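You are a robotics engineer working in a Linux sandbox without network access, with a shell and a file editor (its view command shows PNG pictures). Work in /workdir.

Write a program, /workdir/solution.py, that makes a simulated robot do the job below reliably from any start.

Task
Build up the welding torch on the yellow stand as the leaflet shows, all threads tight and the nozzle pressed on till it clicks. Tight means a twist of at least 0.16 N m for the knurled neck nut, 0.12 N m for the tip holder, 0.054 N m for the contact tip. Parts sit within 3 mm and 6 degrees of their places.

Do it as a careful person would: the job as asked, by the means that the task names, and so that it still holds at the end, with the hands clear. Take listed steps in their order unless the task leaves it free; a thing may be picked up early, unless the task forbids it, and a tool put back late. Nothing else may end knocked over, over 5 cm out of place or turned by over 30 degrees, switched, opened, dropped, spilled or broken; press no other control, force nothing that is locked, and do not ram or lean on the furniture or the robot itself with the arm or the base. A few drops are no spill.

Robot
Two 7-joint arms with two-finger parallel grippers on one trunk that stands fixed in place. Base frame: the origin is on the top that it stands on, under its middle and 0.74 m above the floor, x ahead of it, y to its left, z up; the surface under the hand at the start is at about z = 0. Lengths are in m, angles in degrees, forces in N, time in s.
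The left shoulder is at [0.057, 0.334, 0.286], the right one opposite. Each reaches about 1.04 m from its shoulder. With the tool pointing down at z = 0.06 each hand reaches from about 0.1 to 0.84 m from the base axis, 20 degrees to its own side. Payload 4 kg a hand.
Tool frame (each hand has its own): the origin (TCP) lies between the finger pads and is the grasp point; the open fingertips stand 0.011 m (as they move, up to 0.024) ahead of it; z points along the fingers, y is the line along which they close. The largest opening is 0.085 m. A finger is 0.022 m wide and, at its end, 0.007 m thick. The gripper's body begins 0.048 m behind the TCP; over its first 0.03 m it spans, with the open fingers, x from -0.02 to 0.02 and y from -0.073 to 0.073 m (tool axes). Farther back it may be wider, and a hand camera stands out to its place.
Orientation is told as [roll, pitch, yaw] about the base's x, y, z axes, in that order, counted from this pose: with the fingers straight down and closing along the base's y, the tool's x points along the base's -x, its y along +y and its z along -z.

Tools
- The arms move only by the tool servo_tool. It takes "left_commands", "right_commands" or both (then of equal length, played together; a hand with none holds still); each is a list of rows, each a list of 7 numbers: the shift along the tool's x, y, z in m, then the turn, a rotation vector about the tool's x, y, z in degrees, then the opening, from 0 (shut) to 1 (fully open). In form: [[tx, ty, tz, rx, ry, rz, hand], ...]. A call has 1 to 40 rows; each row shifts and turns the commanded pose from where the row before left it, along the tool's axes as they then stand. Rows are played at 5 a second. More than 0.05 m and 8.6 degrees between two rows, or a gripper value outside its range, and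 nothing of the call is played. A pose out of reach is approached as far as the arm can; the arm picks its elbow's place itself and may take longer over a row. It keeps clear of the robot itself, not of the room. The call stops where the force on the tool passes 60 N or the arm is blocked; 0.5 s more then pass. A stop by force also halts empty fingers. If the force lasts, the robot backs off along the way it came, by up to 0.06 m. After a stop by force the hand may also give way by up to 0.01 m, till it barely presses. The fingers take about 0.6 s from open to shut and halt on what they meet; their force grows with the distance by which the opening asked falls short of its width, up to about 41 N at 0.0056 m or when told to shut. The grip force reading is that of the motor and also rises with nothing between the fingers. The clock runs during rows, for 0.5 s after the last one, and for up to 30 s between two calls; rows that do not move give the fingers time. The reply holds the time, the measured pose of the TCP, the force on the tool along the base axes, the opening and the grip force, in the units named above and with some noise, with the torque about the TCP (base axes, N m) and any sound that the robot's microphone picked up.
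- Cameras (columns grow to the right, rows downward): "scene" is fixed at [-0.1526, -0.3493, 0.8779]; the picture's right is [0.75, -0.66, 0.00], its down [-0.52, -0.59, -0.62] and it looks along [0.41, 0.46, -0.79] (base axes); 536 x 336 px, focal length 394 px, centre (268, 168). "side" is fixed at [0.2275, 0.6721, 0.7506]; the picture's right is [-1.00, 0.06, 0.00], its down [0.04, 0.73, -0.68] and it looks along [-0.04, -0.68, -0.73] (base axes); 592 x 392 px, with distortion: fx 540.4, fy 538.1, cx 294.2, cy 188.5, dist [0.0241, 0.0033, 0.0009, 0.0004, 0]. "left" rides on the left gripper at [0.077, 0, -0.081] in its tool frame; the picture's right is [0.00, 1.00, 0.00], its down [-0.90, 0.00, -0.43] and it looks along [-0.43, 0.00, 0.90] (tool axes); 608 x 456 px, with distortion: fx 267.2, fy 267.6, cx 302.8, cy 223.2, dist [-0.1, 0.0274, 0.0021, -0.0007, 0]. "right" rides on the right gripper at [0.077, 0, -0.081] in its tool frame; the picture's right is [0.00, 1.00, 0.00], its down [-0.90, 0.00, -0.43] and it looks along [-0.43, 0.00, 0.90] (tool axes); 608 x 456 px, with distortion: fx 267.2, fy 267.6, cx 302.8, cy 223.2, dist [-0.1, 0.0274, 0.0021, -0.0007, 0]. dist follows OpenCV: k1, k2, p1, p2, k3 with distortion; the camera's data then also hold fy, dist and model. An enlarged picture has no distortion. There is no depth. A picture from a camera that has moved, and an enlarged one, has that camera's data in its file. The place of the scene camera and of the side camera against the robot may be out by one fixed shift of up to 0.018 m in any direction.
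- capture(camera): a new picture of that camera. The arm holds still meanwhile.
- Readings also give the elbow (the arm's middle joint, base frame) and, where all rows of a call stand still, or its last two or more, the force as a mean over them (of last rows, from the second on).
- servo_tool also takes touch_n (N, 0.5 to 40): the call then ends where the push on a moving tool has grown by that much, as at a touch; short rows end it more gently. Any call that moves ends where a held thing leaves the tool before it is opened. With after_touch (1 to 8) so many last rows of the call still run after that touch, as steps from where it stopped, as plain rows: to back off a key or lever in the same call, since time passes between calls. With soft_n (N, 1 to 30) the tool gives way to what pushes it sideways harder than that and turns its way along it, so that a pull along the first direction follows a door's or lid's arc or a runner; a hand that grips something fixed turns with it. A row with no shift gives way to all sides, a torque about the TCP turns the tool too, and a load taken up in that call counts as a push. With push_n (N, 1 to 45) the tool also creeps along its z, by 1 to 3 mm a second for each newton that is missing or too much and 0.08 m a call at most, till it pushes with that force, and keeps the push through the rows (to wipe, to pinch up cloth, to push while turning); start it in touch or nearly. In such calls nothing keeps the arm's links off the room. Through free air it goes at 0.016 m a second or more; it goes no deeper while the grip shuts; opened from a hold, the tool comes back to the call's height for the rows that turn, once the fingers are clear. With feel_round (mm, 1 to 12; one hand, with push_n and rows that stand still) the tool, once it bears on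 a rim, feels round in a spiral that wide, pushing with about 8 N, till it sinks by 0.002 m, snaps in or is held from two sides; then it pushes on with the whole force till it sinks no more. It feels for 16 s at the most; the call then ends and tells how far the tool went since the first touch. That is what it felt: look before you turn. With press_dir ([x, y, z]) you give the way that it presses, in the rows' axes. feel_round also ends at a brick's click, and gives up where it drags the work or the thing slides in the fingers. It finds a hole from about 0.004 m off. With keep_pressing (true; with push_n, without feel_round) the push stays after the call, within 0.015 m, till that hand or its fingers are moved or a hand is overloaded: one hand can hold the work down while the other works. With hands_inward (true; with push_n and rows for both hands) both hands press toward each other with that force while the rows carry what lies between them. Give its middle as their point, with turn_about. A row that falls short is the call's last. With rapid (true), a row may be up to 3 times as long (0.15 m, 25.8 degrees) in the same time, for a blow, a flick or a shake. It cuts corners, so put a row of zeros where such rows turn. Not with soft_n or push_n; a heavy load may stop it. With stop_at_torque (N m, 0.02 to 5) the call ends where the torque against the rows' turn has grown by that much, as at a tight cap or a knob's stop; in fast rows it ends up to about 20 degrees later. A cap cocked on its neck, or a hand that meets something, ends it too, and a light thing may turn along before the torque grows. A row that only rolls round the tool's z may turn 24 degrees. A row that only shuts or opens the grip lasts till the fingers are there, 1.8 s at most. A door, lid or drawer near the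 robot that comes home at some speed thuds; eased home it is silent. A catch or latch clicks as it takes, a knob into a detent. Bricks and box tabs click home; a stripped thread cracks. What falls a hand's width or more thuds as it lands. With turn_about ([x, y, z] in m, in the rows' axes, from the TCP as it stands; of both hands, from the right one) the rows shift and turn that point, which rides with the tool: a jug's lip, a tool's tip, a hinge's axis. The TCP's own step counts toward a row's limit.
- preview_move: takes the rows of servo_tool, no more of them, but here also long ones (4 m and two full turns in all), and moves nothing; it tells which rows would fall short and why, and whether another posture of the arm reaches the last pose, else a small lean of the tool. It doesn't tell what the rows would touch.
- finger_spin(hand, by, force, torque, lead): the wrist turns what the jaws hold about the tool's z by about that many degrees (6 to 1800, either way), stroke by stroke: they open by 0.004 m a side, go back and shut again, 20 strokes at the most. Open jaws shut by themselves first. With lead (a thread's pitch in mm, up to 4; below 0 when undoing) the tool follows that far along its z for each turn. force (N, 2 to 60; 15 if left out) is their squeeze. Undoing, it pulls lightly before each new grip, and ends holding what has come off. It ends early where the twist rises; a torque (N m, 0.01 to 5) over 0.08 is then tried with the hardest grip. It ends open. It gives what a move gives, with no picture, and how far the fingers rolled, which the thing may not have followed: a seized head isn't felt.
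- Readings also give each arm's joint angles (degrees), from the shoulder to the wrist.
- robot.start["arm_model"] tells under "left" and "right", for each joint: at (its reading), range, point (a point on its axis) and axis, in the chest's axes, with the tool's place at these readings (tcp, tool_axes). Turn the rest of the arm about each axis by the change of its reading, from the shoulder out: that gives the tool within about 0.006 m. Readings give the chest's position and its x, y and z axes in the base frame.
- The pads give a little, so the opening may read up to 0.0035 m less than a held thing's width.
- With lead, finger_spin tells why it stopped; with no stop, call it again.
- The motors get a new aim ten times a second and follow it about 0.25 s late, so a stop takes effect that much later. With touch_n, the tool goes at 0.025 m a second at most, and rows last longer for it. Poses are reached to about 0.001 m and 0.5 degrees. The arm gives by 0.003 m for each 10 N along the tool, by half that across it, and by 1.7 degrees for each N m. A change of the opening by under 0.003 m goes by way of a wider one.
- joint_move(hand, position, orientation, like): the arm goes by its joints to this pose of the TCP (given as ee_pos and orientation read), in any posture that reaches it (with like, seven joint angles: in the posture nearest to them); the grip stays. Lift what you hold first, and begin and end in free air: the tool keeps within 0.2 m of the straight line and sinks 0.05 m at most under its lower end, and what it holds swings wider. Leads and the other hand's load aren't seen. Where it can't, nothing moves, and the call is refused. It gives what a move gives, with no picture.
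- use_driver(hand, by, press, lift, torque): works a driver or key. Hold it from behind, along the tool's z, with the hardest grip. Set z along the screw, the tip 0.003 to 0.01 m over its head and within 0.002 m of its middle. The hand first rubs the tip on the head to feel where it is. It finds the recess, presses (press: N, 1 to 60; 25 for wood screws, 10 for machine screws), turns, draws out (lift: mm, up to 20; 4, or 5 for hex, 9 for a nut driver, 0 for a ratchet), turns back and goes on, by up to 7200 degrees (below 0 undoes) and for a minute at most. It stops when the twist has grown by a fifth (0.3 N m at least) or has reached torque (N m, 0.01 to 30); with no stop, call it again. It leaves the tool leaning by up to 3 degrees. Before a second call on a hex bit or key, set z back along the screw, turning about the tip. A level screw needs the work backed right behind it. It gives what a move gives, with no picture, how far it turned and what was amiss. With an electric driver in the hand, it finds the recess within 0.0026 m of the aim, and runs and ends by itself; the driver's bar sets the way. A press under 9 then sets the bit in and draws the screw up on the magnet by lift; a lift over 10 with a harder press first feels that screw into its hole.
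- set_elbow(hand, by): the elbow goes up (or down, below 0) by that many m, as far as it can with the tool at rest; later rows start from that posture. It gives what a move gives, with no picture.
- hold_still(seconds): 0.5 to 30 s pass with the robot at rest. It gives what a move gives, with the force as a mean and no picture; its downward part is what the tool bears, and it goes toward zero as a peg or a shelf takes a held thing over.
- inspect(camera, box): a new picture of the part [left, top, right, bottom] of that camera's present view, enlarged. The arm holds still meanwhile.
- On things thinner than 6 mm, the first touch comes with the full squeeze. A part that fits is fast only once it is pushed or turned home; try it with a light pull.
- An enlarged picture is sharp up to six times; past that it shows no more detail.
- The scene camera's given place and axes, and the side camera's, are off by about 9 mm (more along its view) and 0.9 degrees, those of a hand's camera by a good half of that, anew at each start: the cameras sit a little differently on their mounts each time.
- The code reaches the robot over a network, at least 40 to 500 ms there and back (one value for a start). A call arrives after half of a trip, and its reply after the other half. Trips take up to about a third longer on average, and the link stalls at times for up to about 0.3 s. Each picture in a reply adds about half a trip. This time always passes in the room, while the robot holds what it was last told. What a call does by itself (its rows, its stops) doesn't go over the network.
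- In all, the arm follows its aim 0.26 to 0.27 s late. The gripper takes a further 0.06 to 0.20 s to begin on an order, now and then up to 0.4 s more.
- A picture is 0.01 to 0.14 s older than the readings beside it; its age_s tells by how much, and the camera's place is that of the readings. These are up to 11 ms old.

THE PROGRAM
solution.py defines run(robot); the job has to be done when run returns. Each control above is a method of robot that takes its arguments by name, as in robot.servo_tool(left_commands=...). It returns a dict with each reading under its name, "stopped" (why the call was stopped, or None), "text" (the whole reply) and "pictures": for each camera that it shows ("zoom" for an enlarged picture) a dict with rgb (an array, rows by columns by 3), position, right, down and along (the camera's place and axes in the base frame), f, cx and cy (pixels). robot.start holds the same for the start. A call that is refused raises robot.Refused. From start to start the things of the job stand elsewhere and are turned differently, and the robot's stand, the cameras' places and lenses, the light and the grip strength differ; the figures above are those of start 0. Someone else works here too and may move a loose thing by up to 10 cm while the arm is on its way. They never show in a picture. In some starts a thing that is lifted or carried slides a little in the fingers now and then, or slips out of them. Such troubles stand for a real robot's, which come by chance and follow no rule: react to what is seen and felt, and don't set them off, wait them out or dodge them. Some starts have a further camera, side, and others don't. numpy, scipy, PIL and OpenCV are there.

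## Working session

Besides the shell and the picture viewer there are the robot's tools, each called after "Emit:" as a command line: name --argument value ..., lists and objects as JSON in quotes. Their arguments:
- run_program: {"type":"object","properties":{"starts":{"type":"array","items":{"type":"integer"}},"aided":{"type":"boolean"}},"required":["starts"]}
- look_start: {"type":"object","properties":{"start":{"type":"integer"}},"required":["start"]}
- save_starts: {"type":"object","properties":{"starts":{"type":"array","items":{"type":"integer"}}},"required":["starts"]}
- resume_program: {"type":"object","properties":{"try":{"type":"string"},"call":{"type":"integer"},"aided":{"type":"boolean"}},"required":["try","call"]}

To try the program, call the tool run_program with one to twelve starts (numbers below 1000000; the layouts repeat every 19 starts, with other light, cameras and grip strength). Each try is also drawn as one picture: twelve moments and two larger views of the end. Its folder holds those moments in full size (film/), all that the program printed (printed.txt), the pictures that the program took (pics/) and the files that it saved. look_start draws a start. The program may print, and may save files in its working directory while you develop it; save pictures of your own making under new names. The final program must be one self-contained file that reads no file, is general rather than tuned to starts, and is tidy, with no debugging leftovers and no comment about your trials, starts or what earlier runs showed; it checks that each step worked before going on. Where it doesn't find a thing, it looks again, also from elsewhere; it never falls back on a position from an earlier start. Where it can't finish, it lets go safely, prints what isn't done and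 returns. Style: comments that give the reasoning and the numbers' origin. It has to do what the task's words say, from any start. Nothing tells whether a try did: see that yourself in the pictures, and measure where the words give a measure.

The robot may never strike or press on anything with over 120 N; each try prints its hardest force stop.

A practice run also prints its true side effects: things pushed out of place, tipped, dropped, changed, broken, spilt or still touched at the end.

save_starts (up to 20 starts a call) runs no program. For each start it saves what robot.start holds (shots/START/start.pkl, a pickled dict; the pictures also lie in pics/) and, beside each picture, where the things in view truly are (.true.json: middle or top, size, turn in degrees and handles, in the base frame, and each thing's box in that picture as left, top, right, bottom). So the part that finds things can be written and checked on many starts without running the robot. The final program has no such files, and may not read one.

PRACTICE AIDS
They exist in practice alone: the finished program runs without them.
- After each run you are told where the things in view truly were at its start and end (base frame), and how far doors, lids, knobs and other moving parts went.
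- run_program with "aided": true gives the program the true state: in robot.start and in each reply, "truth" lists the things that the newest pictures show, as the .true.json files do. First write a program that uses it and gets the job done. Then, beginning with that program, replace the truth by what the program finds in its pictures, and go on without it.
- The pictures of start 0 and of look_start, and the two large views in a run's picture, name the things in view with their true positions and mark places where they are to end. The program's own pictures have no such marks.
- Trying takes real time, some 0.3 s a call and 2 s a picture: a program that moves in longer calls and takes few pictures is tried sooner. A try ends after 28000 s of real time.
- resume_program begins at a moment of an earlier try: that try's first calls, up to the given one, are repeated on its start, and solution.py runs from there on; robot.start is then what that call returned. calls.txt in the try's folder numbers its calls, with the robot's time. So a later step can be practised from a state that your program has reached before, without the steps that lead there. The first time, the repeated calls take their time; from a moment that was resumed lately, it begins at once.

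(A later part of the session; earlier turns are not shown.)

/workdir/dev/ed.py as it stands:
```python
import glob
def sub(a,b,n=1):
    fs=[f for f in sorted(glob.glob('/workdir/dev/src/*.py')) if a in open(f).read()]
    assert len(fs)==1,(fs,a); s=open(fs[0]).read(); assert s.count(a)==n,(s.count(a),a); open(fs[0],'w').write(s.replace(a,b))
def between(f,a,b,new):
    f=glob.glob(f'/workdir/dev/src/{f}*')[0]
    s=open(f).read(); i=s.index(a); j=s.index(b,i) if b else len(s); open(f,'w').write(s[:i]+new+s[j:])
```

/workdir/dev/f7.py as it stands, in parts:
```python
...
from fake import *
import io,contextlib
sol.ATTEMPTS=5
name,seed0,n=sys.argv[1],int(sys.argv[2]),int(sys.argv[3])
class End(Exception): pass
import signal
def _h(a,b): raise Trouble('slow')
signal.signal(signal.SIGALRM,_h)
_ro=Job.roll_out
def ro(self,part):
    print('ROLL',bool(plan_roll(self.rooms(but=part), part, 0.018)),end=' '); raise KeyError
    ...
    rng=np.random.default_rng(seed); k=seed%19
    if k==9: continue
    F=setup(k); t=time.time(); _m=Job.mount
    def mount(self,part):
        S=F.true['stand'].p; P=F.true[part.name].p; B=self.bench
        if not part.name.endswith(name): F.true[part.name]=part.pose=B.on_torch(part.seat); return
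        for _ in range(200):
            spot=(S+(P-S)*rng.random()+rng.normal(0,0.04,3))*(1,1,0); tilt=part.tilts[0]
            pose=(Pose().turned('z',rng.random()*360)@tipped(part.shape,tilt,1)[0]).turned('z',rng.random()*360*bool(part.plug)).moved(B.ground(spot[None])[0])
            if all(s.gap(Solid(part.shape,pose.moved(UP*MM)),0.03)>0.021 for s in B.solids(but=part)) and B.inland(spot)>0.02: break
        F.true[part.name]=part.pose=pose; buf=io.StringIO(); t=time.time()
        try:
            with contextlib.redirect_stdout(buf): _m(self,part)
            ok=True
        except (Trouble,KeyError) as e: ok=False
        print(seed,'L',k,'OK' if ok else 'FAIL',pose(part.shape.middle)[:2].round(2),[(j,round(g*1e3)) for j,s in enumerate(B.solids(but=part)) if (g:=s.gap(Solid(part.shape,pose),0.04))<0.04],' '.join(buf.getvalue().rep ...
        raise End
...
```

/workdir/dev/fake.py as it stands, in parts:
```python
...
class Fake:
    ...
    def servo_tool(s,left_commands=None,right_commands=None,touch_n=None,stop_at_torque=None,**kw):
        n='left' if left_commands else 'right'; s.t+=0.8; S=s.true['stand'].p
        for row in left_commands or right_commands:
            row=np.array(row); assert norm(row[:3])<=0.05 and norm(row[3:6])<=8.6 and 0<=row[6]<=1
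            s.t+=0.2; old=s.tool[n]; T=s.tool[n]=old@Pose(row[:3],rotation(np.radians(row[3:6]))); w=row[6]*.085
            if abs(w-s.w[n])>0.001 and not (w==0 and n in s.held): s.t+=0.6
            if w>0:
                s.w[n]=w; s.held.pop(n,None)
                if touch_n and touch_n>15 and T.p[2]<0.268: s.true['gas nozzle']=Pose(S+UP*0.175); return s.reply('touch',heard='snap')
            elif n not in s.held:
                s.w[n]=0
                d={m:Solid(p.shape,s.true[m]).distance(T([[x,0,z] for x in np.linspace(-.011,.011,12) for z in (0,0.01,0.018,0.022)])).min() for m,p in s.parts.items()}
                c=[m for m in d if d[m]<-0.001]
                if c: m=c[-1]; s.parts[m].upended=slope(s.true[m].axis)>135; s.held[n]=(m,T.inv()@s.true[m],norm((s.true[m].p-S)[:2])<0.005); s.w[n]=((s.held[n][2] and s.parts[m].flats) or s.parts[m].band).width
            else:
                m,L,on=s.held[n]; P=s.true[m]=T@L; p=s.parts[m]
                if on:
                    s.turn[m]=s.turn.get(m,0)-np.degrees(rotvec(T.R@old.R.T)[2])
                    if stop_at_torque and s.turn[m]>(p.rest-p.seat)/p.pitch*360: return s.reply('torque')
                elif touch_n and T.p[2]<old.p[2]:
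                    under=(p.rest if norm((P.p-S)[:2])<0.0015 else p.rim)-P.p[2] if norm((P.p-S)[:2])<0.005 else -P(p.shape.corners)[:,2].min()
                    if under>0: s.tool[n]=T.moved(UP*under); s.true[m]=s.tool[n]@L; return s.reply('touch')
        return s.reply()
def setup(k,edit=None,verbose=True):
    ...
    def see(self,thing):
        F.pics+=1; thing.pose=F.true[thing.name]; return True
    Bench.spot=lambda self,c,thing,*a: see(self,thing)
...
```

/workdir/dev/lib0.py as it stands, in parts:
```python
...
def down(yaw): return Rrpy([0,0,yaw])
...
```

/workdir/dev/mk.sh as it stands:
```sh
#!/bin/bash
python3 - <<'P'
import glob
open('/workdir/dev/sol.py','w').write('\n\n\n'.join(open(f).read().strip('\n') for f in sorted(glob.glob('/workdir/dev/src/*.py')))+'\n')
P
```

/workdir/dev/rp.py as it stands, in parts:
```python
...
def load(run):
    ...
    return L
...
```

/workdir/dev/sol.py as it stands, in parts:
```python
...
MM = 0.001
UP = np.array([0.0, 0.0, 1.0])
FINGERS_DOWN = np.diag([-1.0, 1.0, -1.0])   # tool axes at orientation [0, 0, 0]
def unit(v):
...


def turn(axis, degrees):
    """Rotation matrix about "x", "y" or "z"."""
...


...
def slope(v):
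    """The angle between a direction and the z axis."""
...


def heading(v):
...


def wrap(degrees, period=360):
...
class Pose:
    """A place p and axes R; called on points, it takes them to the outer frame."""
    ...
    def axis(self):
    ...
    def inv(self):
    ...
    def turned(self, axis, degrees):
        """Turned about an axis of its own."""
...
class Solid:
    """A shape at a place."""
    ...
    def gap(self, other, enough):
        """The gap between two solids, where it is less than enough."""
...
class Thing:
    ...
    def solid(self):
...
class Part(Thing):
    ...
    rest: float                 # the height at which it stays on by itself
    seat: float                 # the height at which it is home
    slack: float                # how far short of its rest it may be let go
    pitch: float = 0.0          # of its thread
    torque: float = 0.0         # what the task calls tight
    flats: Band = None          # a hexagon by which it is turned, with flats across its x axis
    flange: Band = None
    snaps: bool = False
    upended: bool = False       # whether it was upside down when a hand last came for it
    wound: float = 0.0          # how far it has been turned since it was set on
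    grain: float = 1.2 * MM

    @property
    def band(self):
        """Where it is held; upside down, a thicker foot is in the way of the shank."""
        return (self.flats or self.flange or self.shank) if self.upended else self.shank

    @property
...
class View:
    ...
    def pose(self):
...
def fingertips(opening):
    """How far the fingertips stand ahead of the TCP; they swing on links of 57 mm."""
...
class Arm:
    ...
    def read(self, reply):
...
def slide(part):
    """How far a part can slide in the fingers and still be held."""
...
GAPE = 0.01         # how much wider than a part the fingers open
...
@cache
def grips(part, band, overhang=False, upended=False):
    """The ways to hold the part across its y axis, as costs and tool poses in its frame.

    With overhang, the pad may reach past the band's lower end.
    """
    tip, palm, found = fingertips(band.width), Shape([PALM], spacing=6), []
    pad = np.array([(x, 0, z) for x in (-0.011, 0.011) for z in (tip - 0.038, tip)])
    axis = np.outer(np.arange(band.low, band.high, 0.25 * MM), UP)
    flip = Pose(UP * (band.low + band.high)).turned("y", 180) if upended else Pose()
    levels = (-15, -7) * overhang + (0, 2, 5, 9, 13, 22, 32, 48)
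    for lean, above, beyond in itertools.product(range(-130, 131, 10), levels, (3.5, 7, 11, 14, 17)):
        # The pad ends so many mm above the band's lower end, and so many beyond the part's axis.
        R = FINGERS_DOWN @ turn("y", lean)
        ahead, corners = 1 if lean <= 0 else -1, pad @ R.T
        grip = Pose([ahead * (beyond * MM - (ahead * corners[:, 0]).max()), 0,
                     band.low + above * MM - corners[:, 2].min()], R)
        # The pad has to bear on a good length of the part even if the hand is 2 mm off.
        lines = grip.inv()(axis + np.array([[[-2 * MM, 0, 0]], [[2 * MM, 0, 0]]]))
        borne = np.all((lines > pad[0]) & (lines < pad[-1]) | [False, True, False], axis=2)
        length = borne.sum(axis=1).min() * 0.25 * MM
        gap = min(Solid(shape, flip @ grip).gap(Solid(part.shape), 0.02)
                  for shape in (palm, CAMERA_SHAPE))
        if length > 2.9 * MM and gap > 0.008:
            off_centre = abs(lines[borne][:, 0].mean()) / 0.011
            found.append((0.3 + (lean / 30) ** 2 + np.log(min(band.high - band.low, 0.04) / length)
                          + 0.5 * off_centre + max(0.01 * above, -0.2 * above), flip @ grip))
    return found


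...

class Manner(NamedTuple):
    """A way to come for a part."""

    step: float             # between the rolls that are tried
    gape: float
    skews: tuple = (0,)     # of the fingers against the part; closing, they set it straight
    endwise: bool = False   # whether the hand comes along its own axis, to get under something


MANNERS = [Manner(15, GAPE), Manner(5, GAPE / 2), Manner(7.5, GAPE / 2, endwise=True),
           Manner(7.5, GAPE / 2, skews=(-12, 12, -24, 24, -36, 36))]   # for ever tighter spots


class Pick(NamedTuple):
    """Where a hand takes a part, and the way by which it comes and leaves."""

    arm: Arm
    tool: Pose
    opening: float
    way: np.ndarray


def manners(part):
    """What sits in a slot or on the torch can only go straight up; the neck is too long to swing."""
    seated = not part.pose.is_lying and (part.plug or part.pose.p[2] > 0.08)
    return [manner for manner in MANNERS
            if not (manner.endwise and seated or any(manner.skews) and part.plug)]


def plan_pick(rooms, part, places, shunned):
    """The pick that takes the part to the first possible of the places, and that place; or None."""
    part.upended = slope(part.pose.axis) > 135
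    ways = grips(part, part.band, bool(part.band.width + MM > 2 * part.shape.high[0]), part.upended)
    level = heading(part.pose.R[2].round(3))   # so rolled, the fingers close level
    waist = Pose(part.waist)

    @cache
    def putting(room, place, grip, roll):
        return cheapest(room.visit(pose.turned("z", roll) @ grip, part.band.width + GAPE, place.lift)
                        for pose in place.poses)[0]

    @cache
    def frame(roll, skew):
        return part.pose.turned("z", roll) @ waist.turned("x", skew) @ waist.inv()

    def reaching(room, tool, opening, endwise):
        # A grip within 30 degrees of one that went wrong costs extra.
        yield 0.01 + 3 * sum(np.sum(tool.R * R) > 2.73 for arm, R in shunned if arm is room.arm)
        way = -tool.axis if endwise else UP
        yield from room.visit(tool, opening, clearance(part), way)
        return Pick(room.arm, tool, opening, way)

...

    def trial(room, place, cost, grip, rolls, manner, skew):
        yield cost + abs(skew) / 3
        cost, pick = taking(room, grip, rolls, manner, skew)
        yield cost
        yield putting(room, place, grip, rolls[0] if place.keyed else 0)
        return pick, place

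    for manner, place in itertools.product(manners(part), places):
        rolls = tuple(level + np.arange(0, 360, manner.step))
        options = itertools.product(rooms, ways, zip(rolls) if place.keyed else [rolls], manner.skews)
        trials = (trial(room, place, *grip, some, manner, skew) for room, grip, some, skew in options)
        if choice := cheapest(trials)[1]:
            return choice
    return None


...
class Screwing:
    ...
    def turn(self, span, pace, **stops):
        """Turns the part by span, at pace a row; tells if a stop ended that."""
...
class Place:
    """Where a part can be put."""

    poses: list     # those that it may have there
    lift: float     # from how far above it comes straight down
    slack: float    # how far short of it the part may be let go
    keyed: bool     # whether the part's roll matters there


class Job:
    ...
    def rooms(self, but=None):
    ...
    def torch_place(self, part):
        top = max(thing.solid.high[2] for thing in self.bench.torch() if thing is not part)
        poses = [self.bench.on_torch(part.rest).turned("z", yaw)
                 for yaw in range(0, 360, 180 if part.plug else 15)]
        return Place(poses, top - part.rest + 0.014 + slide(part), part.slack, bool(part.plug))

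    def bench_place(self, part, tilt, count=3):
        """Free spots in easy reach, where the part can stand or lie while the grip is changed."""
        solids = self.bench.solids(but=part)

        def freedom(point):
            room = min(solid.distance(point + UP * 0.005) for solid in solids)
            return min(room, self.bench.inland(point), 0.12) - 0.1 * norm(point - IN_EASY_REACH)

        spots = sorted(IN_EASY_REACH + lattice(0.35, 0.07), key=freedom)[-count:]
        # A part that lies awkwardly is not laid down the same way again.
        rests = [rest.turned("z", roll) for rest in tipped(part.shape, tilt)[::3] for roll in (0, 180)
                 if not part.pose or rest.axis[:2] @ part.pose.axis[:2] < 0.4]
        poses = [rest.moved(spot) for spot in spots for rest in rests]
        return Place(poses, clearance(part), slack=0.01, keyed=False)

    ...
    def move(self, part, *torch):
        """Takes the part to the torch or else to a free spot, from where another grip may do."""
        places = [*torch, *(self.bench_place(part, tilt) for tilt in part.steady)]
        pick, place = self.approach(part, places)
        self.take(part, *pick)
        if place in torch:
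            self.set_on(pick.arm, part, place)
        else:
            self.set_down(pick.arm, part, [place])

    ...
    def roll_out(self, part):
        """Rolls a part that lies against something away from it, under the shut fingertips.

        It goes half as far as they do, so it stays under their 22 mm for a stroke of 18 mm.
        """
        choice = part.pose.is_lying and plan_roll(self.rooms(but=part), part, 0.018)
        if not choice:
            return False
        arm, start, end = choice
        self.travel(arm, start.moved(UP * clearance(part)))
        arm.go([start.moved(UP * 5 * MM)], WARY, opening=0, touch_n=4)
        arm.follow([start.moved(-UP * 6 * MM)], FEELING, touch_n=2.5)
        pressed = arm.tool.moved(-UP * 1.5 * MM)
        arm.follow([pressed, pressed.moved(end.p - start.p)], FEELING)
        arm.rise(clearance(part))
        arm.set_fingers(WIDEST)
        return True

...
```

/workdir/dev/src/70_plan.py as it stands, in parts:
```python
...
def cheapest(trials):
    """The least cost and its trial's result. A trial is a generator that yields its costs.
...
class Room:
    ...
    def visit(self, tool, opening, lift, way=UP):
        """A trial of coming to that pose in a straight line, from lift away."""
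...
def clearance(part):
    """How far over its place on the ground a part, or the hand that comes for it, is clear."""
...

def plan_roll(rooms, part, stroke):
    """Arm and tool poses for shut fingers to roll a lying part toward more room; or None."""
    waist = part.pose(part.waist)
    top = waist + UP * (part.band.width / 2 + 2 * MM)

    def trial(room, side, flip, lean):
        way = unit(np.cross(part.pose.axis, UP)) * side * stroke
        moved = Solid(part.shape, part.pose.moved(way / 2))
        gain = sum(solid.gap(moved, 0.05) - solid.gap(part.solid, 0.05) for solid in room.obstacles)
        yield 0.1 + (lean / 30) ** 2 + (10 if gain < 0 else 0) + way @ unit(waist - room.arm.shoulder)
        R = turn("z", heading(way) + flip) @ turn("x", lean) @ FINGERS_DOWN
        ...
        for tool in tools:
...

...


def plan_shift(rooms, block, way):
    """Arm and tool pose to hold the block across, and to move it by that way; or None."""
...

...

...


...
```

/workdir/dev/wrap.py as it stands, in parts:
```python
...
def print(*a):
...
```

Emit:
resume_program --try "033_start114" --call 238 --aided true

```text
start 114: the program ran to its end; ended at 916 s after 109 calls; force stops 0; side effects: none; picture: runs/034_start114/film.png
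truly, at the start (base frame, m): torch neck middle [0.256, -0.318, 0.065], turned -115.0 degrees; insulator middle [0.236, 0.143, 0.007], turned -139.0 degrees; gas diffuser middle [0.259, 0.243, 0.007], turned 4.0 degrees; knurled neck nut middle [0.28, -0.098, 0.01], turned 39.0 degrees; tip holder middle [0.207, -0.145, 0.014], turned -62.0 degrees; contact tip middle [0.191, -0.076, 0.026], turned 65.0 degrees; gas nozzle middle [0.206, 0.286, 0.034], turned -100.0 degrees; leaflet middle [0.537, 0.029, 0.133], turned -108.0 degrees; nylon block middle [0.269, -0.291, 0.012], turned -115.0 degrees
truly, at the end (base frame, m): torch neck middle [0.19, -0.04, 0.138], turned -93.0 degrees; insulator middle [0.19, -0.04, 0.179], turned 113.0 degrees; gas diffuser middle [0.259, 0.243, 0.007], turned 4.0 degrees; knurled neck nut middle [0.19, -0.04, 0.098], turned 48.0 degrees; tip holder middle [0.19, -0.04, 0.2], turned -134.0 degrees; contact tip middle [0.191, -0.076, 0.026], turned 65.0 degrees; gas nozzle middle [0.206, 0.286, 0.034], turned -100.0 degrees
The tip holder: it slipped out of the fingers.
The tip holder has borne a twist of 0.16 N m.
The holder is done
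real 348 cpu 44 sim 915.8 calls 110
```

```bash
cd /workdir; cut -c1-190 runs/034_start114/log.txt | head -50
```

```text
 #9 t576 reco block ri OK s0.80 sh1.00 c0.91 alt0.00 [ 0.2686 -0.2913  0.012 ] tilt0.0  0.3s
 #10 t576 reco holder si OK s0.87 sh1.00 c0.74 alt0.52 [0.0634 0.0066 0.014 ] tilt180.0 err [-0.6  0.6  0. ] T180 0.6s
 #13 t590 reco holder le OK s0.61 sh1.00 c0.64 alt0.37 [0.0642 0.0064 0.014 ] tilt180.0 err [0.2 0.4 0. ] T180 0.3s
PLAN tip holder right lean 140 [0.0792 0.0146 0.0348] q [ 66.  52. 100.  26.  65.  19.] open 0.022 way 0.77 place 2
 #18 t633 reco holder ri OK s0.69 sh1.00 c0.81 alt0.44 [0.0646 0.0063 0.014 ] tilt180.0 err [0.6 0.3 0. ] T180 0.3s
The tip holder: it slipped out of the fingers.
 #26 t647 meas holder ri+sc NO s0.16 sh1.00 c0.16 alt0.00 [ 0.1909 -0.0418  0.2012] tilt5.6 err [ 72.9 -82.8 193.2] T97 1.0s
 #29 t652 meas holder ri+sc NO s0.21 sh1.00 c0.15 alt0.00 [ 0.1901 -0.0391  0.2026] tilt4.6 err [ 72.1 -80.1 194.6] T97 0.9s
 #31 t652 meas holder ri+sc NO s0.21 sh1.00 c0.17 alt0.00 [ 0.1928 -0.0419  0.2031] tilt13.1 err [ 74.8 -82.9 195.1] T97 0.8s
 #33 t652 meas insulator ri+sc OK s0.59 sh0.97 c0.79 alt0.00 [ 0.1898 -0.04    0.1786] tilt0.6 err [-0.2 -0.  -0.4] T0 0.8s
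 #42 t667 reco block ri OK s0.80 sh1.00 c0.90 alt0.00 [ 0.2683 -0.2911  0.012 ] tilt0.0 err [-0.7 -0.1  0. ] T0 0.3s
 #43 t667 reco holder sc OK s0.80 sh0.66 c0.48 alt0.43 [0.1172 0.041  0.0076] tilt97.0 err [-0.8 -0.  -0.4] T97 0.6s
 #46 t680 reco holder le OK s0.54 sh1.00 c0.88 alt0.35 [0.1178 0.0405 0.0076] tilt97.0 err [-0.2 -0.5 -0.4] T97 0.3s
PLAN tip holder right lean -100 [0.1019 0.0438 0.0281] q [ 82.  39. 114.   3.  33.  89.] open 0.020 way 1.00 place 0
 #51 t717 reco holder ri OK s0.75 sh1.00 c0.89 alt0.45 [0.1175 0.0406 0.0076] tilt97.0 err [-0.5 -0.4 -0.4] T97 0.3s
 #58 t736 held holder ri+sc OK s0.72 sh1.00 c0.64 alt0.00 [ 0.1907 -0.0399  0.2388] tilt0.2 err [-0.3  0.1 -0.2] T1 1.0s
   #62 t745 servo r [0.2035, -0.0581, 0.2205] F [0.3, -0.2, 0.7] T [0.03, 0.01, -0.04] w 0.0117 row 6: TOUCH
   #64 t748 servo r [0.2059, -0.0564, 0.218] F [-0.4, 0.1, 0.6] T [-0.03, 0.01, 0.02] w 0.0117 row 6: TOUCH
 #68 t752 meas holder ri+sc OK s0.81 sh0.92 c0.66 alt0.00 [ 0.1904 -0.0399  0.2041] tilt0.2 err [ 0.4  0.1 -0.9] T0 0.7s
STROKES right lean -10 z 0.2190 arc 300
   #69 t757 set_e r [0.2056, -0.0563, 0.2521] F [0.6, -0.6, -0.2] T [0.03, 0.0, 0.01] w 0.0218 right hand out of reach, approached as far as the arm can: row 1
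   #98 t885 servo r [0.1934, -0.0429, 0.2146] F [-0.6, 0.7, 0.2] T [0.06, -0.02, 0.02] w 0.0159 row 15: the torque grew by the amount asked
The tip holder has borne a twist of 0.16 N m.
 #106 t900 meas holder ri+si OK s0.80 sh0.88 c0.73 alt0.00 [ 0.1901 -0.04    0.1996] tilt0.4 err [ 0.1  0.  -0.4] T0 0.9s
The holder is done
real 348 cpu 44 sim 915.8 calls 110
```

```bash
cd /workdir/dev; python3 - <<'E'
from rp import *
L=load('034_start114')
for i in range(19,24):
    n,k,r=L[i]; print(i,n,len(k.get('right_commands',[])),r['time'],r['right_ee_pos'],r['right_orientation'],r['right_wrist_force'],r['right_width'],r['right_gripper_force'],r['stopped'],r.get('heard'),[ (t['centre'],t['yaw'],t['tilt']) for t in r.get('truth',[]) if 'holder' in t['name']])
E
grep -h -E "left the tool|slipped out" ../runs/03[23]*/log.txt | cut -c1-170
```

```text
19 servo_tool 14 637.7 [0.082, 0.0153, 0.038] [0.2, -39.9, -151.5] [-0.4, 0.1, 0.2] 0.0216 0.0 None None [([0.064, 0.006, 0.014], -24.0, 180)]
20 servo_tool 4 639.2 [0.0799, 0.0153, 0.0344] [-0.4, -39.9, -151.1] [0.3, -0.5, 0.7] 0.0216 0.0 None None [([0.064, 0.006, 0.014], -24.0, 180)]
21 servo_tool 2 640.6 [0.08, 0.0153, 0.0346] [-0.4, -39.9, -151.1] [-0.2, 0.0, 0.7] 0.0183 35.9 None None [([0.064, 0.007, 0.014], -24.0, 180)]
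22 servo_tool 8 643.0 [0.1098, 0.0314, 0.0754] [-0.4, -39.9, -151.1] [0.7, 0.4, -0.4] 0.0 28.9 None None [([0.118, 0.04, 0.008], -89.0, 95)]
23 servo_tool 2 644.4 [0.1098, 0.0313, 0.0755] [-0.4, -39.9, -151.1] [0.6, -0.1, 0.5] 0.0268 0.0 None None [([0.118, 0.041, 0.008], -90.0, 97)]
   #230 t628 servo l [0.5993, -0.0828, 0.2351] F [-0.3, -1.9, 1.8] T [0.11, -0.04, 0.03] w 0.0 heard: thud row 10: the held thing left the tool
The contact tip: it slipped out of the fingers.
   #59 t128 servo r [0.5987, -0.1061, 0.2322] F [-0.2, 0.6, 0.0] T [-0.09, 0.03, -0.04] w 0.0 heard: thud row 16: the held thing left the tool
The torch neck: it slipped out of the fingers.
The gas nozzle: it slipped out of the fingers.
   #189 t479 servo l [0.2073, -0.1447, 0.0941] F [-0.4, 0.7, -0.6] T [0.01, 0.01, 0.03] w 0.0 row 8: the held thing left the tool
The tip holder: it slipped out of the fingers.
   #223 t551 servo l [0.1675, -0.021, 0.2556] F [-0.2, 0.0, 0.1] T [-0.02, 0.01, -0.01] w 0.0 heard: thud, thud row 20: the held thing left the tool
The tip holder: it slipped out of the fingers.
   #169 t394 servo l [0.4382, -0.109, 0.2993] F [0.1, 0.0, -3.0] T [0.01, 0.04, 0.02] w 0.0001 heard: thud row 16: the held thing left the tool
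The tip holder: it slipped out of the fingers.
   #227 t507 servo r [0.5419, -0.1224, 0.2152] F [-1.4, 0.8, 2.9] T [-0.13, -0.07, -0.03] w 0.0001 heard: thud row 10: the held thing left the tool
The tip holder: it slipped out of the fingers.
The gas nozzle: it slipped out of the fingers.
```

```bash
cd /workdir/runs; for d in 01[5-9]* 02* 03[0-3]*; do if [ -f $d/log.txt ] && ! grep -q DROP $d/log.txt; then grep -h "slipped out" $d/log.txt | sed "s/^/${d#*_} /"; fi; done | sort | uniq -c
```

```text
      1 start106 The contact tip: it slipped out of the fingers.
      1 start113 The torch neck: it slipped out of the fingers.
      2 start114 The tip holder: it slipped out of the fingers.
      1 start116 The tip holder: it slipped out of the fingers.
      1 start117 The gas nozzle: it slipped out of the fingers.
      1 start119 The tip holder: it slipped out of the fingers.
      1 start122 The gas nozzle: it slipped out of the fingers.
      4 start14 The gas nozzle: it slipped out of the fingers.
      3 start2 The tip holder: it slipped out of the fingers.
      1 start2 The torch neck: it slipped out of the fingers.
      2 start3 The contact tip: it slipped out of the fingers.
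      1 start3 The gas nozzle: it slipped out of the fingers.
      1 start4 The insulator: it slipped out of the fingers.
      1 start9 The knurled neck nut: it slipped out of the fingers.
      1 start9 The tip holder: it slipped out of the fingers.
      1 start9 The torch neck: it slipped out of the fingers.
```

```bash
cd /workdir/dev; export OMP_NUM_THREADS=1 OPENBLAS_NUM_THREADS=1; python3 - <<'E'
from ed import *
sub('''        way = -tool.axis if endwise else UP
''','''        if part.band is part.flats:   # so does one across a hexagon's corners
            yield abs(wrap(heading(tool.R[:, 1] @ part.pose.R), 60)) / 10
        way = -tool.axis if endwise else UP
''')
s=open('f7.py').read()
s=s.replace("name,seed0,n=sys.argv[1],","names,seed0,n=sys.argv[1].split(','),")
s=s.replace("    if k==9: continue\n","    if k==9: continue\n    name=names[seed%len(names)]\n")
s=s.replace("spot=(S+(P-S)*rng.random()+rng.normal(0,0.04,3))*(1,1,0); tilt=part.tilts[0]","spot=F.true['stand'](rng.uniform(-1,1,3)*(0.058,0.043,0)); tilt=rng.choice([0,part.tilts[0],*part.tilts])")
s=s.replace(",0.03)>0.021 for s",",0.03)>0 for s").replace("range(200)","range(3000)")
s=s.replace("pose(part.shape.middle)[:2].round(2),","name,tilt,(F.true['stand'].inv()(pose(part.shape.middle))[:2]*1e3).round(),round(heading(pose.axis@F.true['stand'].R)),")
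s=s.replace("sol.ATTEMPTS=5","sol.ATTEMPTS=5\nimport fake\n_q=fake._pp; memo={}\ndef q(rooms,part,places,sh):\n    key=(part.name,tuple(part.pose.p.round(5)),len(sh),tuple(tuple(o.pose.p.round(4)) for o in rooms[0].obstacles))\n    if memo.get(key,1) is None: return None\n    memo[key]=_q(rooms,part,places,sh); return memo[key]\nfake._pp=q")
open('f11.py','w').write(s)
E
./mk.sh; nohup timeout 2400 python3 -W ignore f11.py insulator,diffuser,nut 0 72 > /tmp/a.txt 2>&1 &
cd /workdir/dev; nohup timeout 2400 python3 -W ignore f11.py holder,tip,nozzle 100 60 > /tmp/b.txt 2>&1 &
sleep 570; cat /tmp/a.txt /tmp/b.txt | sed -E 's/<[^>]*>//' | cut -c1-150
```

```text
0 L 0 FAIL insulator 106 [-35.  38.] -44 [(3, -1)] [NONE 10s] [NONE 0s] ROLL False 10s
1 L 1 OK diffuser 0 [-51.  12.] 0 [(3, 0), (11, 9)] [r -10 z43 3s] 3s
2 L 2 OK nut 180 [55.  8.] 71 [(3, 0)] [r 150 z42 P P 7s] [r 50 z29 1s]  12s
3 L 3 OK insulator 106 [-54.  18.] 123 [(3, 0)] [r -90 z39 1s] 1s
4 L 4 OK diffuser 90 [51.  1.] -51 [(3, 0)] [l -80 z37 1s] 1s
5 L 5 OK nut 90 [51.  5.] -117 [(3, 0)] [r -50 z43 narrow END 12s]  15s
6 L 6 FAIL insulator 106 [45. -4.] -171 [(3, 0)] [NONE 9s] [NONE 0s] [diffuser l 0 z28 1s] [diffuser l 0 z28 1s] [NONE 9s] ROLL False 21s
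7 L 7 OK diffuser 0 [ 13. -39.] 0 [(3, 0)] [l -20 z38 1s] 2s
8 L 8 OK nut 90 [-50. -11.] 176 [(3, 0), (6, 37)] [r 50 z42 2s]  6s
10 L 10 OK diffuser 90 [-22.  40.] 102 [(3, 0)] [l -70 z36 28s] 29s
11 L 11 OK nut 90 [-51.   8.] -70 [(3, 0)] [r -50 z43 narrow END 11s]  15s
12 L 12 OK insulator 0 [-58.  16.] 0 [(3, 0)] [r -10 z39 2s] 2s
13 L 13 OK diffuser 0 [ 13. -43.] 0 [(3, 0)] [r -20 z38 2s] 2s
14 L 14 OK nut 90 [-47.   2.] -31 [(3, 0), (6, 38)] [r 80 z47 1s]  5s
15 L 15 FAIL insulator 106 [58. -4.] -177 [(3, 0)] [NONE 10s] [NONE 0s] ROLL True 10s
16 L 16 OK diffuser 90 [ 17. -42.] 115 [(3, 0)] [l -90 z40 narrow 32s] 32s
17 L 17 OK nut 90 [  1. -41.] -90 [(3, 0), (6, 36)] [l 50 z39 1s]  4s
18 L 18 OK insulator 180 [ 33. -42.] 135 [(3, 0), (8, 39)] [r 150 z40 P P 2s] [r -90 z30 0s] 3s
19 L 0 OK diffuser 0 [  1. -40.] 0 [(3, 0), (10, 36)] [l -20 z38 narrow 10s] 11s
20 L 1 OK nut 90 [52.  8.] -104 [(3, 0), (5, 33)] [l -40 z47 27s]  32s
21 L 2 OK insulator 0 [44.  6.] 0 [(3, 0), (10, 38)] [r -20 z40 1s] 2s
22 L 3 OK diffuser 0 [-52.  -2.] 0 [(3, 0)] [r -20 z38 1s] 2s
23 L 4 OK nut 0 [52. -1.] 0 [(3, 0)] [l -30 z37 2s]  6s
24 L 5 OK insulator 106 [ 50. -12.] 37 [(3, 0)] [r 80 z34 0s] 1s
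25 L 6 OK diffuser 90 [ 48. -13.] -75 [(3, 0)] [l -100 z40 26s] 26s
26 L 7 OK nut 90 [58. 10.] -85 [(3, 0), (10, 21)] [l 20 z47 28s] The knurled neck nut: it has slid too far in the fingers. [l 30 z37 3s]  36s
27 L 8 FAIL insulator 106 [-57. -26.] -20 [(3, 0)] [NONE 5s] [NONE 0s] ROLL True 5s
29 L 10 OK nut 90 [-52.   1.] 47 [(3, 0)] [r -70 z47 2s]  6s
30 L 11 FAIL insulator 106 [46. -9.] 159 [(3, 0)] [NONE 9s] [NONE 0s] [tip r 0 z33 0s] [tip r 0 z33 0s] [NONE 9s] ROLL False 19s
31 L 12 OK diffuser 0 [56. 18.] 0 [(3, 0)] [l -20 z38 2s] 2s
32 L 13 OK nut 90 [54. 15.] 165 [(3, 0)] [r -80 z49 2s]  6s
33 L 14 OK insulator 0 [-56.   2.] 0 [(3, 0)] [r -10 z39 2s] 2s
34 L 15 OK diffuser 90 [-44. -10.] 123 [(3, 0)] [r -90 z38 31s] 31s
35 L 16 OK nut 90 [54. 15.] 35 [(3, 0), (6, 39)] [r -30 z43 1s]  5s
36 L 17 FAIL insulator 106 [-56.  -3.] -36 [(3, 0)] [NONE 9s] [NONE 0s] ROLL True 9s
37 L 18 OK diffuser 90 [-55. -21.] -84 [(3, 0)] [r -40 z37 1s] 1s
38 L 0 OK nut 180 [-58.   0.] 133 [(3, 0)] [r 140 z41 P P 6s] [l -30 z32 1s]  11s
39 L 1 OK insulator 180 [ 34. -42.] -13 [(3, 0)] [l 150 z40 P P 3s] [r -90 z30 0s] 4s
40 L 2 OK diffuser 90 [-45.  12.] 115 [(3, 0)] [l -90 z38 36s] 37s
41 L 3 OK nut 90 [56.  0.] 96 [(3, 0)] [r -50 z45 narrow END 12s]  16s
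42 L 4 FAIL insulator 106 [50. 12.] 172 [(3, 0)] [NONE 10s] [NONE 0s] ROLL True 11s
43 L 5 OK diffuser 0 [ 18. -39.] 0 [(3, 0)] [r -20 z38 2s] 2s
44 L 6 OK nut 90 [46.  2.] 155 [(3, 0), (6, 38)] [l -80 z47 3s]  7s
45 L 7 OK insulator 180 [-34. -42.] -15 [(3, 0)] [l 160 z40 P P 2s] [l -90 z30 0s] 3s
46 L 8 FAIL diffuser 90 [-46.  -9.] 91 [(3, 0)] [NONE 34s] [NONE 0s] ROLL True 35s
48 L 10 OK insulator 180 [-48.  -2.] 126 [(3, 0)] [l 160 z40 P P 2s] [r -90 z30 0s] 3s
49 L 11 OK diffuser 90 [32. 43.] 40 [(3, 0)] [l 60 z34 0s] 1s
50 L 12 OK nut 180 [-50.   5.] -174 [(3, 0)] [l 150 z42 P P 5s] [l -70 z33 1s]  11s
51 L 13 OK insulator 106 [ 51. -17.] -77 [(3, 0)] [r -90 z35 0s] 1s
52 L 14 OK diffuser 0 [-12. -42.] 0 [(3, 0)] [r -20 z38 2s] 2s
100 L 5 OK tip 0 [34. 35.] 0 [(3, 0)] [r -20 z44 3s]  4s
101 L 6 OK nozzle 0 [-45. -10.] 0 [(3, 0), (6, 25), (7, 17)] [r -20 z53 5s] 5s
102 L 7 FAIL holder 97 [45.  6.] 177 [(3, 0)] [NONE 22s] [NONE 0s] [tip l 0 z33 1s] [tip l 0 z33 1s] [NONE 20s] ROLL False 44s
103 L 8 OK tip 90 [-55. -42.] 119 [(3, 0)] [r 50 z34 2s]  2s
105 L 10 FAIL holder 97 [44.  3.] 103 [(3, 0)] [NONE 18s] [NONE 0s] [tip NONE 36s] ROLL False 54s
106 L 11 OK tip 0 [-20.  42.] 0 [(3, 0)] [r -20 z49 narrow 21s]  21s
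107 L 12 OK nozzle 180 [-32. -39.] 82 [(3, 0), (6, 23), (7, 19)] [r 150 z80 P P 27s] [l 60 z29 1s] 28s
108 L 13 OK holder 0 [41. 11.] 0 [(3, 0)] [r -20 z50 2s]  3s
109 L 14 OK tip 0 [-40.   0.] 0 [(3, 0)] [l -30 z44 4s]  5s
110 L 15 OK nozzle 180 [ 52. -11.] 55 [(3, 0), (6, 28), (7, 21)] [r 140 z70 P P 22s] [r -80 z32 2s] 25s
111 L 16 OK holder 0 [-34. -36.] 0 [(3, 0)] [l -20 z50 1s]  2s
112 L 17 OK tip 0 [ 38. -20.] 0 [(3, 0)] [r -20 z44 3s]  3s
113 L 18 OK nozzle 0 [-11. -43.] 0 [(3, 0), (6, 23), (7, 15)] [r -20 z49 3s] 4s
114 L 0 OK holder 0 [-57.   5.] 0 [(3, 0)] [r -20 z50 2s]  3s
115 L 1 OK tip 0 [-37.  -4.] 0 [(3, 0), (11, 31)] [r -10 z44 64s]  65s
116 L 2 OK nozzle 180 [ 57. -14.] 143 [(3, 0), (6, 35), (7, 27)] [r -110 z59 35s] 35s
117 L 3 OK holder 0 [-21. -43.] 0 [(3, 0)] [l -20 z50 1s]  3s
118 L 4 OK tip 0 [20. 37.] 0 [(3, 0)] [l 0 z53 67s]  68s
119 L 5 OK nozzle 0 [  7. -42.] 0 [(3, 0), (6, 21), (7, 13)] [r -20 z53 5s] 6s
120 L 6 OK holder 0 [-23. -41.] 0 [(3, 0)] [l -20 z50 2s]  3s
121 L 7 OK tip 0 [20. 38.] 0 [(3, 0)] [l -10 z50 68s]  68s
122 L 8 OK nozzle 180 [-46.  16.] -127 [(3, 0), (6, 24), (7, 17)] [l -100 z56 28s] 29s
124 L 10 OK tip 0 [-40.  42.] 0 [(3, 0)] [r -20 z44 3s]  3s
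125 L 11 OK nozzle 180 [-55.  -5.] -75 [(3, 0), (6, 31), (7, 23)] [l -100 z56 34s] 34s
126 L 12 OK holder 180 [37. 38.] 135 [(3, 0)] [r 160 z52 P P 6s] [r -90 z28 0s]  9s
127 L 13 OK tip 0 [-37.  39.] 0 [(3, 0)] [r -20 z44 2s]  3s
```

```bash
cd /workdir/dev; export OMP_NUM_THREADS=1 OPENBLAS_NUM_THREADS=1; sleep 200; tail -n +51 /tmp/a.txt | grep FAIL | cut -c1-150;  tail -n +27 /tmp/b.txt | grep FAIL | cut -c1-150; pkill -f f11.py; python3 - <<'E'
from ed import *
between('70','class Manner','class Pick','''class Manner(NamedTuple):
    """A way to come for a part."""

    step: float             # between the rolls that are tried
    gape: float
    skews: tuple = (0,)     # of the fingers against the part; closing, they set it straight
    endwise: bool = False   # whether the hand comes along its own axis, to get under something
    by_foot: bool = False   # whether it takes the part by its foot, only to lay it elsewhere


''')
between('70','def manners(part)','    @cache\n    def putting','''def manners(part):
    """The ways to come for the part as it now rests, for ever tighter spots."""
    yield Manner(15, GAPE)
    yield Manner(5, GAPE / 2)
    if part.pose.is_lying:
        yield Manner(7.5, GAPE / 2, by_foot=True)
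    # What sits in its slot or on the torch can only go straight up.
    if part.pose.is_lying or not (part.plug or part.pose.p[2] > 0.08):
        yield Manner(7.5, GAPE / 2, endwise=True)
    if part.pose.is_lying:
        yield Manner(7.5, GAPE / 2, endwise=True, by_foot=True)
    if not part.plug:   # the neck is too long to be swung round
        yield Manner(7.5, GAPE / 2, skews=(-12, 12, -24, 24, -36, 36))


def plan_pick(rooms, part, places, shunned):
    """The pick that takes the part to the first possible of the places, and that place; or None."""
''')
sub('''    def frame(roll, skew):
        return part.pose.turned("z", roll) @ waist.turned("x", skew) @ waist.inv()
''','''    def frame(roll, skew):
        waist = Pose(part.waist)
        return part.pose.turned("z", roll) @ waist.turned("x", skew) @ waist.inv()
''')
sub('''    for manner, place in itertools.product(manners(part), places):
        rolls = tuple(level + np.arange(0, 360, manner.step))
''','''    level = heading(part.pose.R[2].round(3))   # so rolled, the fingers close level
    for manner, place in itertools.product(manners(part), places):
        if manner.by_foot and place.on_torch:
            continue
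        part.by_foot = manner.by_foot or slope(part.pose.axis) > 135
        ways = grips(part, part.band, bool(part.band.width + MM > 2 * part.shape.high[0]), part.by_foot)
        rolls = tuple(level + np.arange(0, 360, manner.step))
''')
sub("    upended: bool = False       # whether it was upside down when a hand last came for it","    by_foot: bool = False       # whether a hand last came for it from its foot's end")
sub('''        """Where it is held; upside down, a thicker foot is in the way of the shank."""
        return (self.flats or self.flange or self.shank) if self.upended else self.shank
''','''        """Where it is held; from that end, a thicker foot is in the way of the shank."""
        return (self.flats or self.flange or self.shank) if self.by_foot else self.shank
''')
sub("overhang=False, upended=False","overhang=False, by_foot=False")
sub('.turned("y", 180) if upended else Pose()','.turned("y", 180) if by_foot else Pose()')
sub("    With overhang, the pad may reach past the band's lower end.\n","    With overhang, the pad may reach past the band's lower end. By the foot, all is upside down.\n")
sub("    keyed: bool     # whether the part's roll matters there\n","    on_torch: bool = False\n    keyed: bool = False   # whether the part's roll matters there\n")
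sub("slack=0.01, keyed=False)","slack=0.01)")
sub('''        return Place(poses, top - part.rest + 0.014 + slide(part), part.slack, bool(part.plug))
''','''        lift = top - part.rest + 0.014 + slide(part)
        return Place(poses, lift, part.slack, on_torch=True, keyed=bool(part.plug))
''')
sub("        if place in torch:\n","        if place.on_torch:\n")
s=open('f11.py').read().replace("tilt=rng.choice([0,part.tilts[0],*part.tilts])","tilt=part.tilts[0] if 'LY' in os.environ else rng.choice([0,part.tilts[0],*part.tilts])").replace("import io,","import os,io,")
open('f11.py','w').write(s)
E
grep -n upended src/*.py; sed -i 's/\.upended=slope(s.true\[m\].axis)>135/.by_foot=s.job_parts[m].by_foot/' fake.py; python3 - <<'E'
s=open('/workdir/dev/fake.py').read()
s=s.replace("        F.pics+=1; thing.pose=F.true[thing.name]; return True","        F.job_parts={p.name:p for p in self.parts}; F.pics+=1; thing.pose=F.true[thing.name]; return True")
open('/workdir/dev/fake.py','w').write(s)
E
./mk.sh; (timeout 300 python3 -W ignore f11.py insulator,diffuser,nut 0 0 0 6 15 27 30 36 42 46 > /tmp/a.txt 2>&1 & timeout 300 python3 -W ignore f11.py holder,tip,nozzle 0 0 102 105 > /tmp/b.txt 2>&1; wait);  cat /tmp/a.txt /tmp/b.txt | sed -E 's/<[^>]*>//' | cut -c1-150
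```

```text
55 L 17 FAIL diffuser 0 [24. 38.] 0 [(3, 0)] [NONE 72s] [NONE 0s] [tip r 0 z33 2s] [tip r 0 z33 2s] [NONE 69s] ROLL False 147s
130 L 16 FAIL tip 90 [ -5. -36.] 1 [(3, 0)] [NONE 43s] [NONE 0s] ROLL False 43s
0 L 0 OK insulator 106 [-35.  38.] -44 [(3, -1)] [r -150 z38 narrow P P 7s] [r -90 z30 0s] 8s
6 L 6 OK insulator 106 [45. -4.] -171 [(3, 0)] [l -130 z41 narrow P P 4s] [l -90 z30 0s] 5s
15 L 15 OK insulator 106 [58. -4.] -177 [(3, 0)] [l -150 z38 narrow P P 5s] [l -90 z30 0s] 6s
27 L 8 OK insulator 106 [-57. -26.] -20 [(3, 0)] [r -150 z38 narrow P P 6s] [r -100 z27 0s] 7s
30 L 11 OK insulator 106 [46. -9.] 159 [(3, 0)] [r -130 z41 narrow P P 4s] [r -90 z30 0s] 5s
36 L 17 OK insulator 106 [-56.  -3.] -36 [(3, 0)] [r -140 z40 narrow P P 5s] [r -90 z30 0s] 7s
42 L 4 OK insulator 106 [50. 12.] 172 [(3, 0)] [l -130 z41 narrow P P 5s] [r -90 z29 0s] 6s
46 L 8 FAIL diffuser 90 [-46.  -9.] 91 [(3, 0)] [NONE 44s] [NONE 0s] ROLL True 44s
102 L 7 OK holder 97 [45.  6.] 177 [(3, 0), (10, 35)] [l -120 z39 narrow P P 9s] [r -90 z27 1s]  11s
105 L 10 FAIL holder 97 [44.  3.] 103 [(3, 0)] [NONE 27s] [NONE 0s] [tip NONE 44s] ROLL False 71s
```

```bash
cd /workdir/dev; export OMP_NUM_THREADS=1 OPENBLAS_NUM_THREADS=1; python3 - <<'E'
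from ed import *
between('70','def plan_roll','def plan_shift','''def plan_roll(rooms, part):
    """Arm and tool poses for shut fingers to roll a lying part toward more room; or None.

    It goes half as far as they do, and ends 9 mm from the middle of their 22 mm wide tips.
    """
    waist, across = part.pose(part.waist), unit(np.cross(part.pose.axis, UP))

    @cache
    def gain(side):
        moved = Solid(part.shape, part.pose.moved(across * side * 0.009))
        return sum(solid.gap(moved, 0.05) - solid.gap(part.solid, 0.05) for solid in rooms[0].obstacles)

    def trial(room, side, stroke, tilt, flip, lean):
        way = across * side
        yield 0.02 / stroke + tilt / 20 + (lean / 30) ** 2 + 10 * (gain(side) < gain(-side))
        # The lowest edge of the fingertips runs along the way, tilted off what stands behind.
        track = turn("z", heading(way)) @ turn("y", tilt)
        R = turn("z", flip) @ turn("x", lean) @ FINGERS_DOWN
        edge = min((R @ (0, y, fingertips(0)) for y in (0, -0.007, 0.007)), key=lambda p: round(p[2], 4))
        over = np.array([0.009 - stroke / 2, 0, part.band.width / 2 + 2 * MM])
        start = Pose(waist + track @ (over - edge), track @ R)
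        end = start.moved((way + track[:, 0]) * stroke / 2)
        for tool in (start, end):
            yield from room.visit(tool, 0, clearance(part))
        return room.arm, start, end

    options = itertools.product(rooms, (1, -1), (0.018, 0.011, 0.005), (0, 10, 20, 30),
                                (0, 180), range(-50, 51, 10))
    return cheapest(itertools.starmap(trial, options))[1]


''')
sub('''        """Rolls a part that lies against something away from it, under the shut fingertips.

        It goes half as far as they do, so it stays under their 22 mm for a stroke of 18 mm.
        """
''','''        """Rolls a part that lies against something away from it, under the shut fingertips."""
''')
sub("plan_roll(self.rooms(but=part), part, 0.018)","plan_roll(self.rooms(but=part), part)")
E
grep -n "def gain" -A4 src/70_plan.py
```

```text
281:    def gain(side):
282-        moved = Solid(part.shape, part.pose.moved(across * side * 0.009))
283-        return sum(solid.gap(moved, 0.05) - solid.gap(part.solid, 0.05) for solid in rooms[0].obstacles)
284-
285-    def trial(room, side, stroke, tilt, flip, lean):
```

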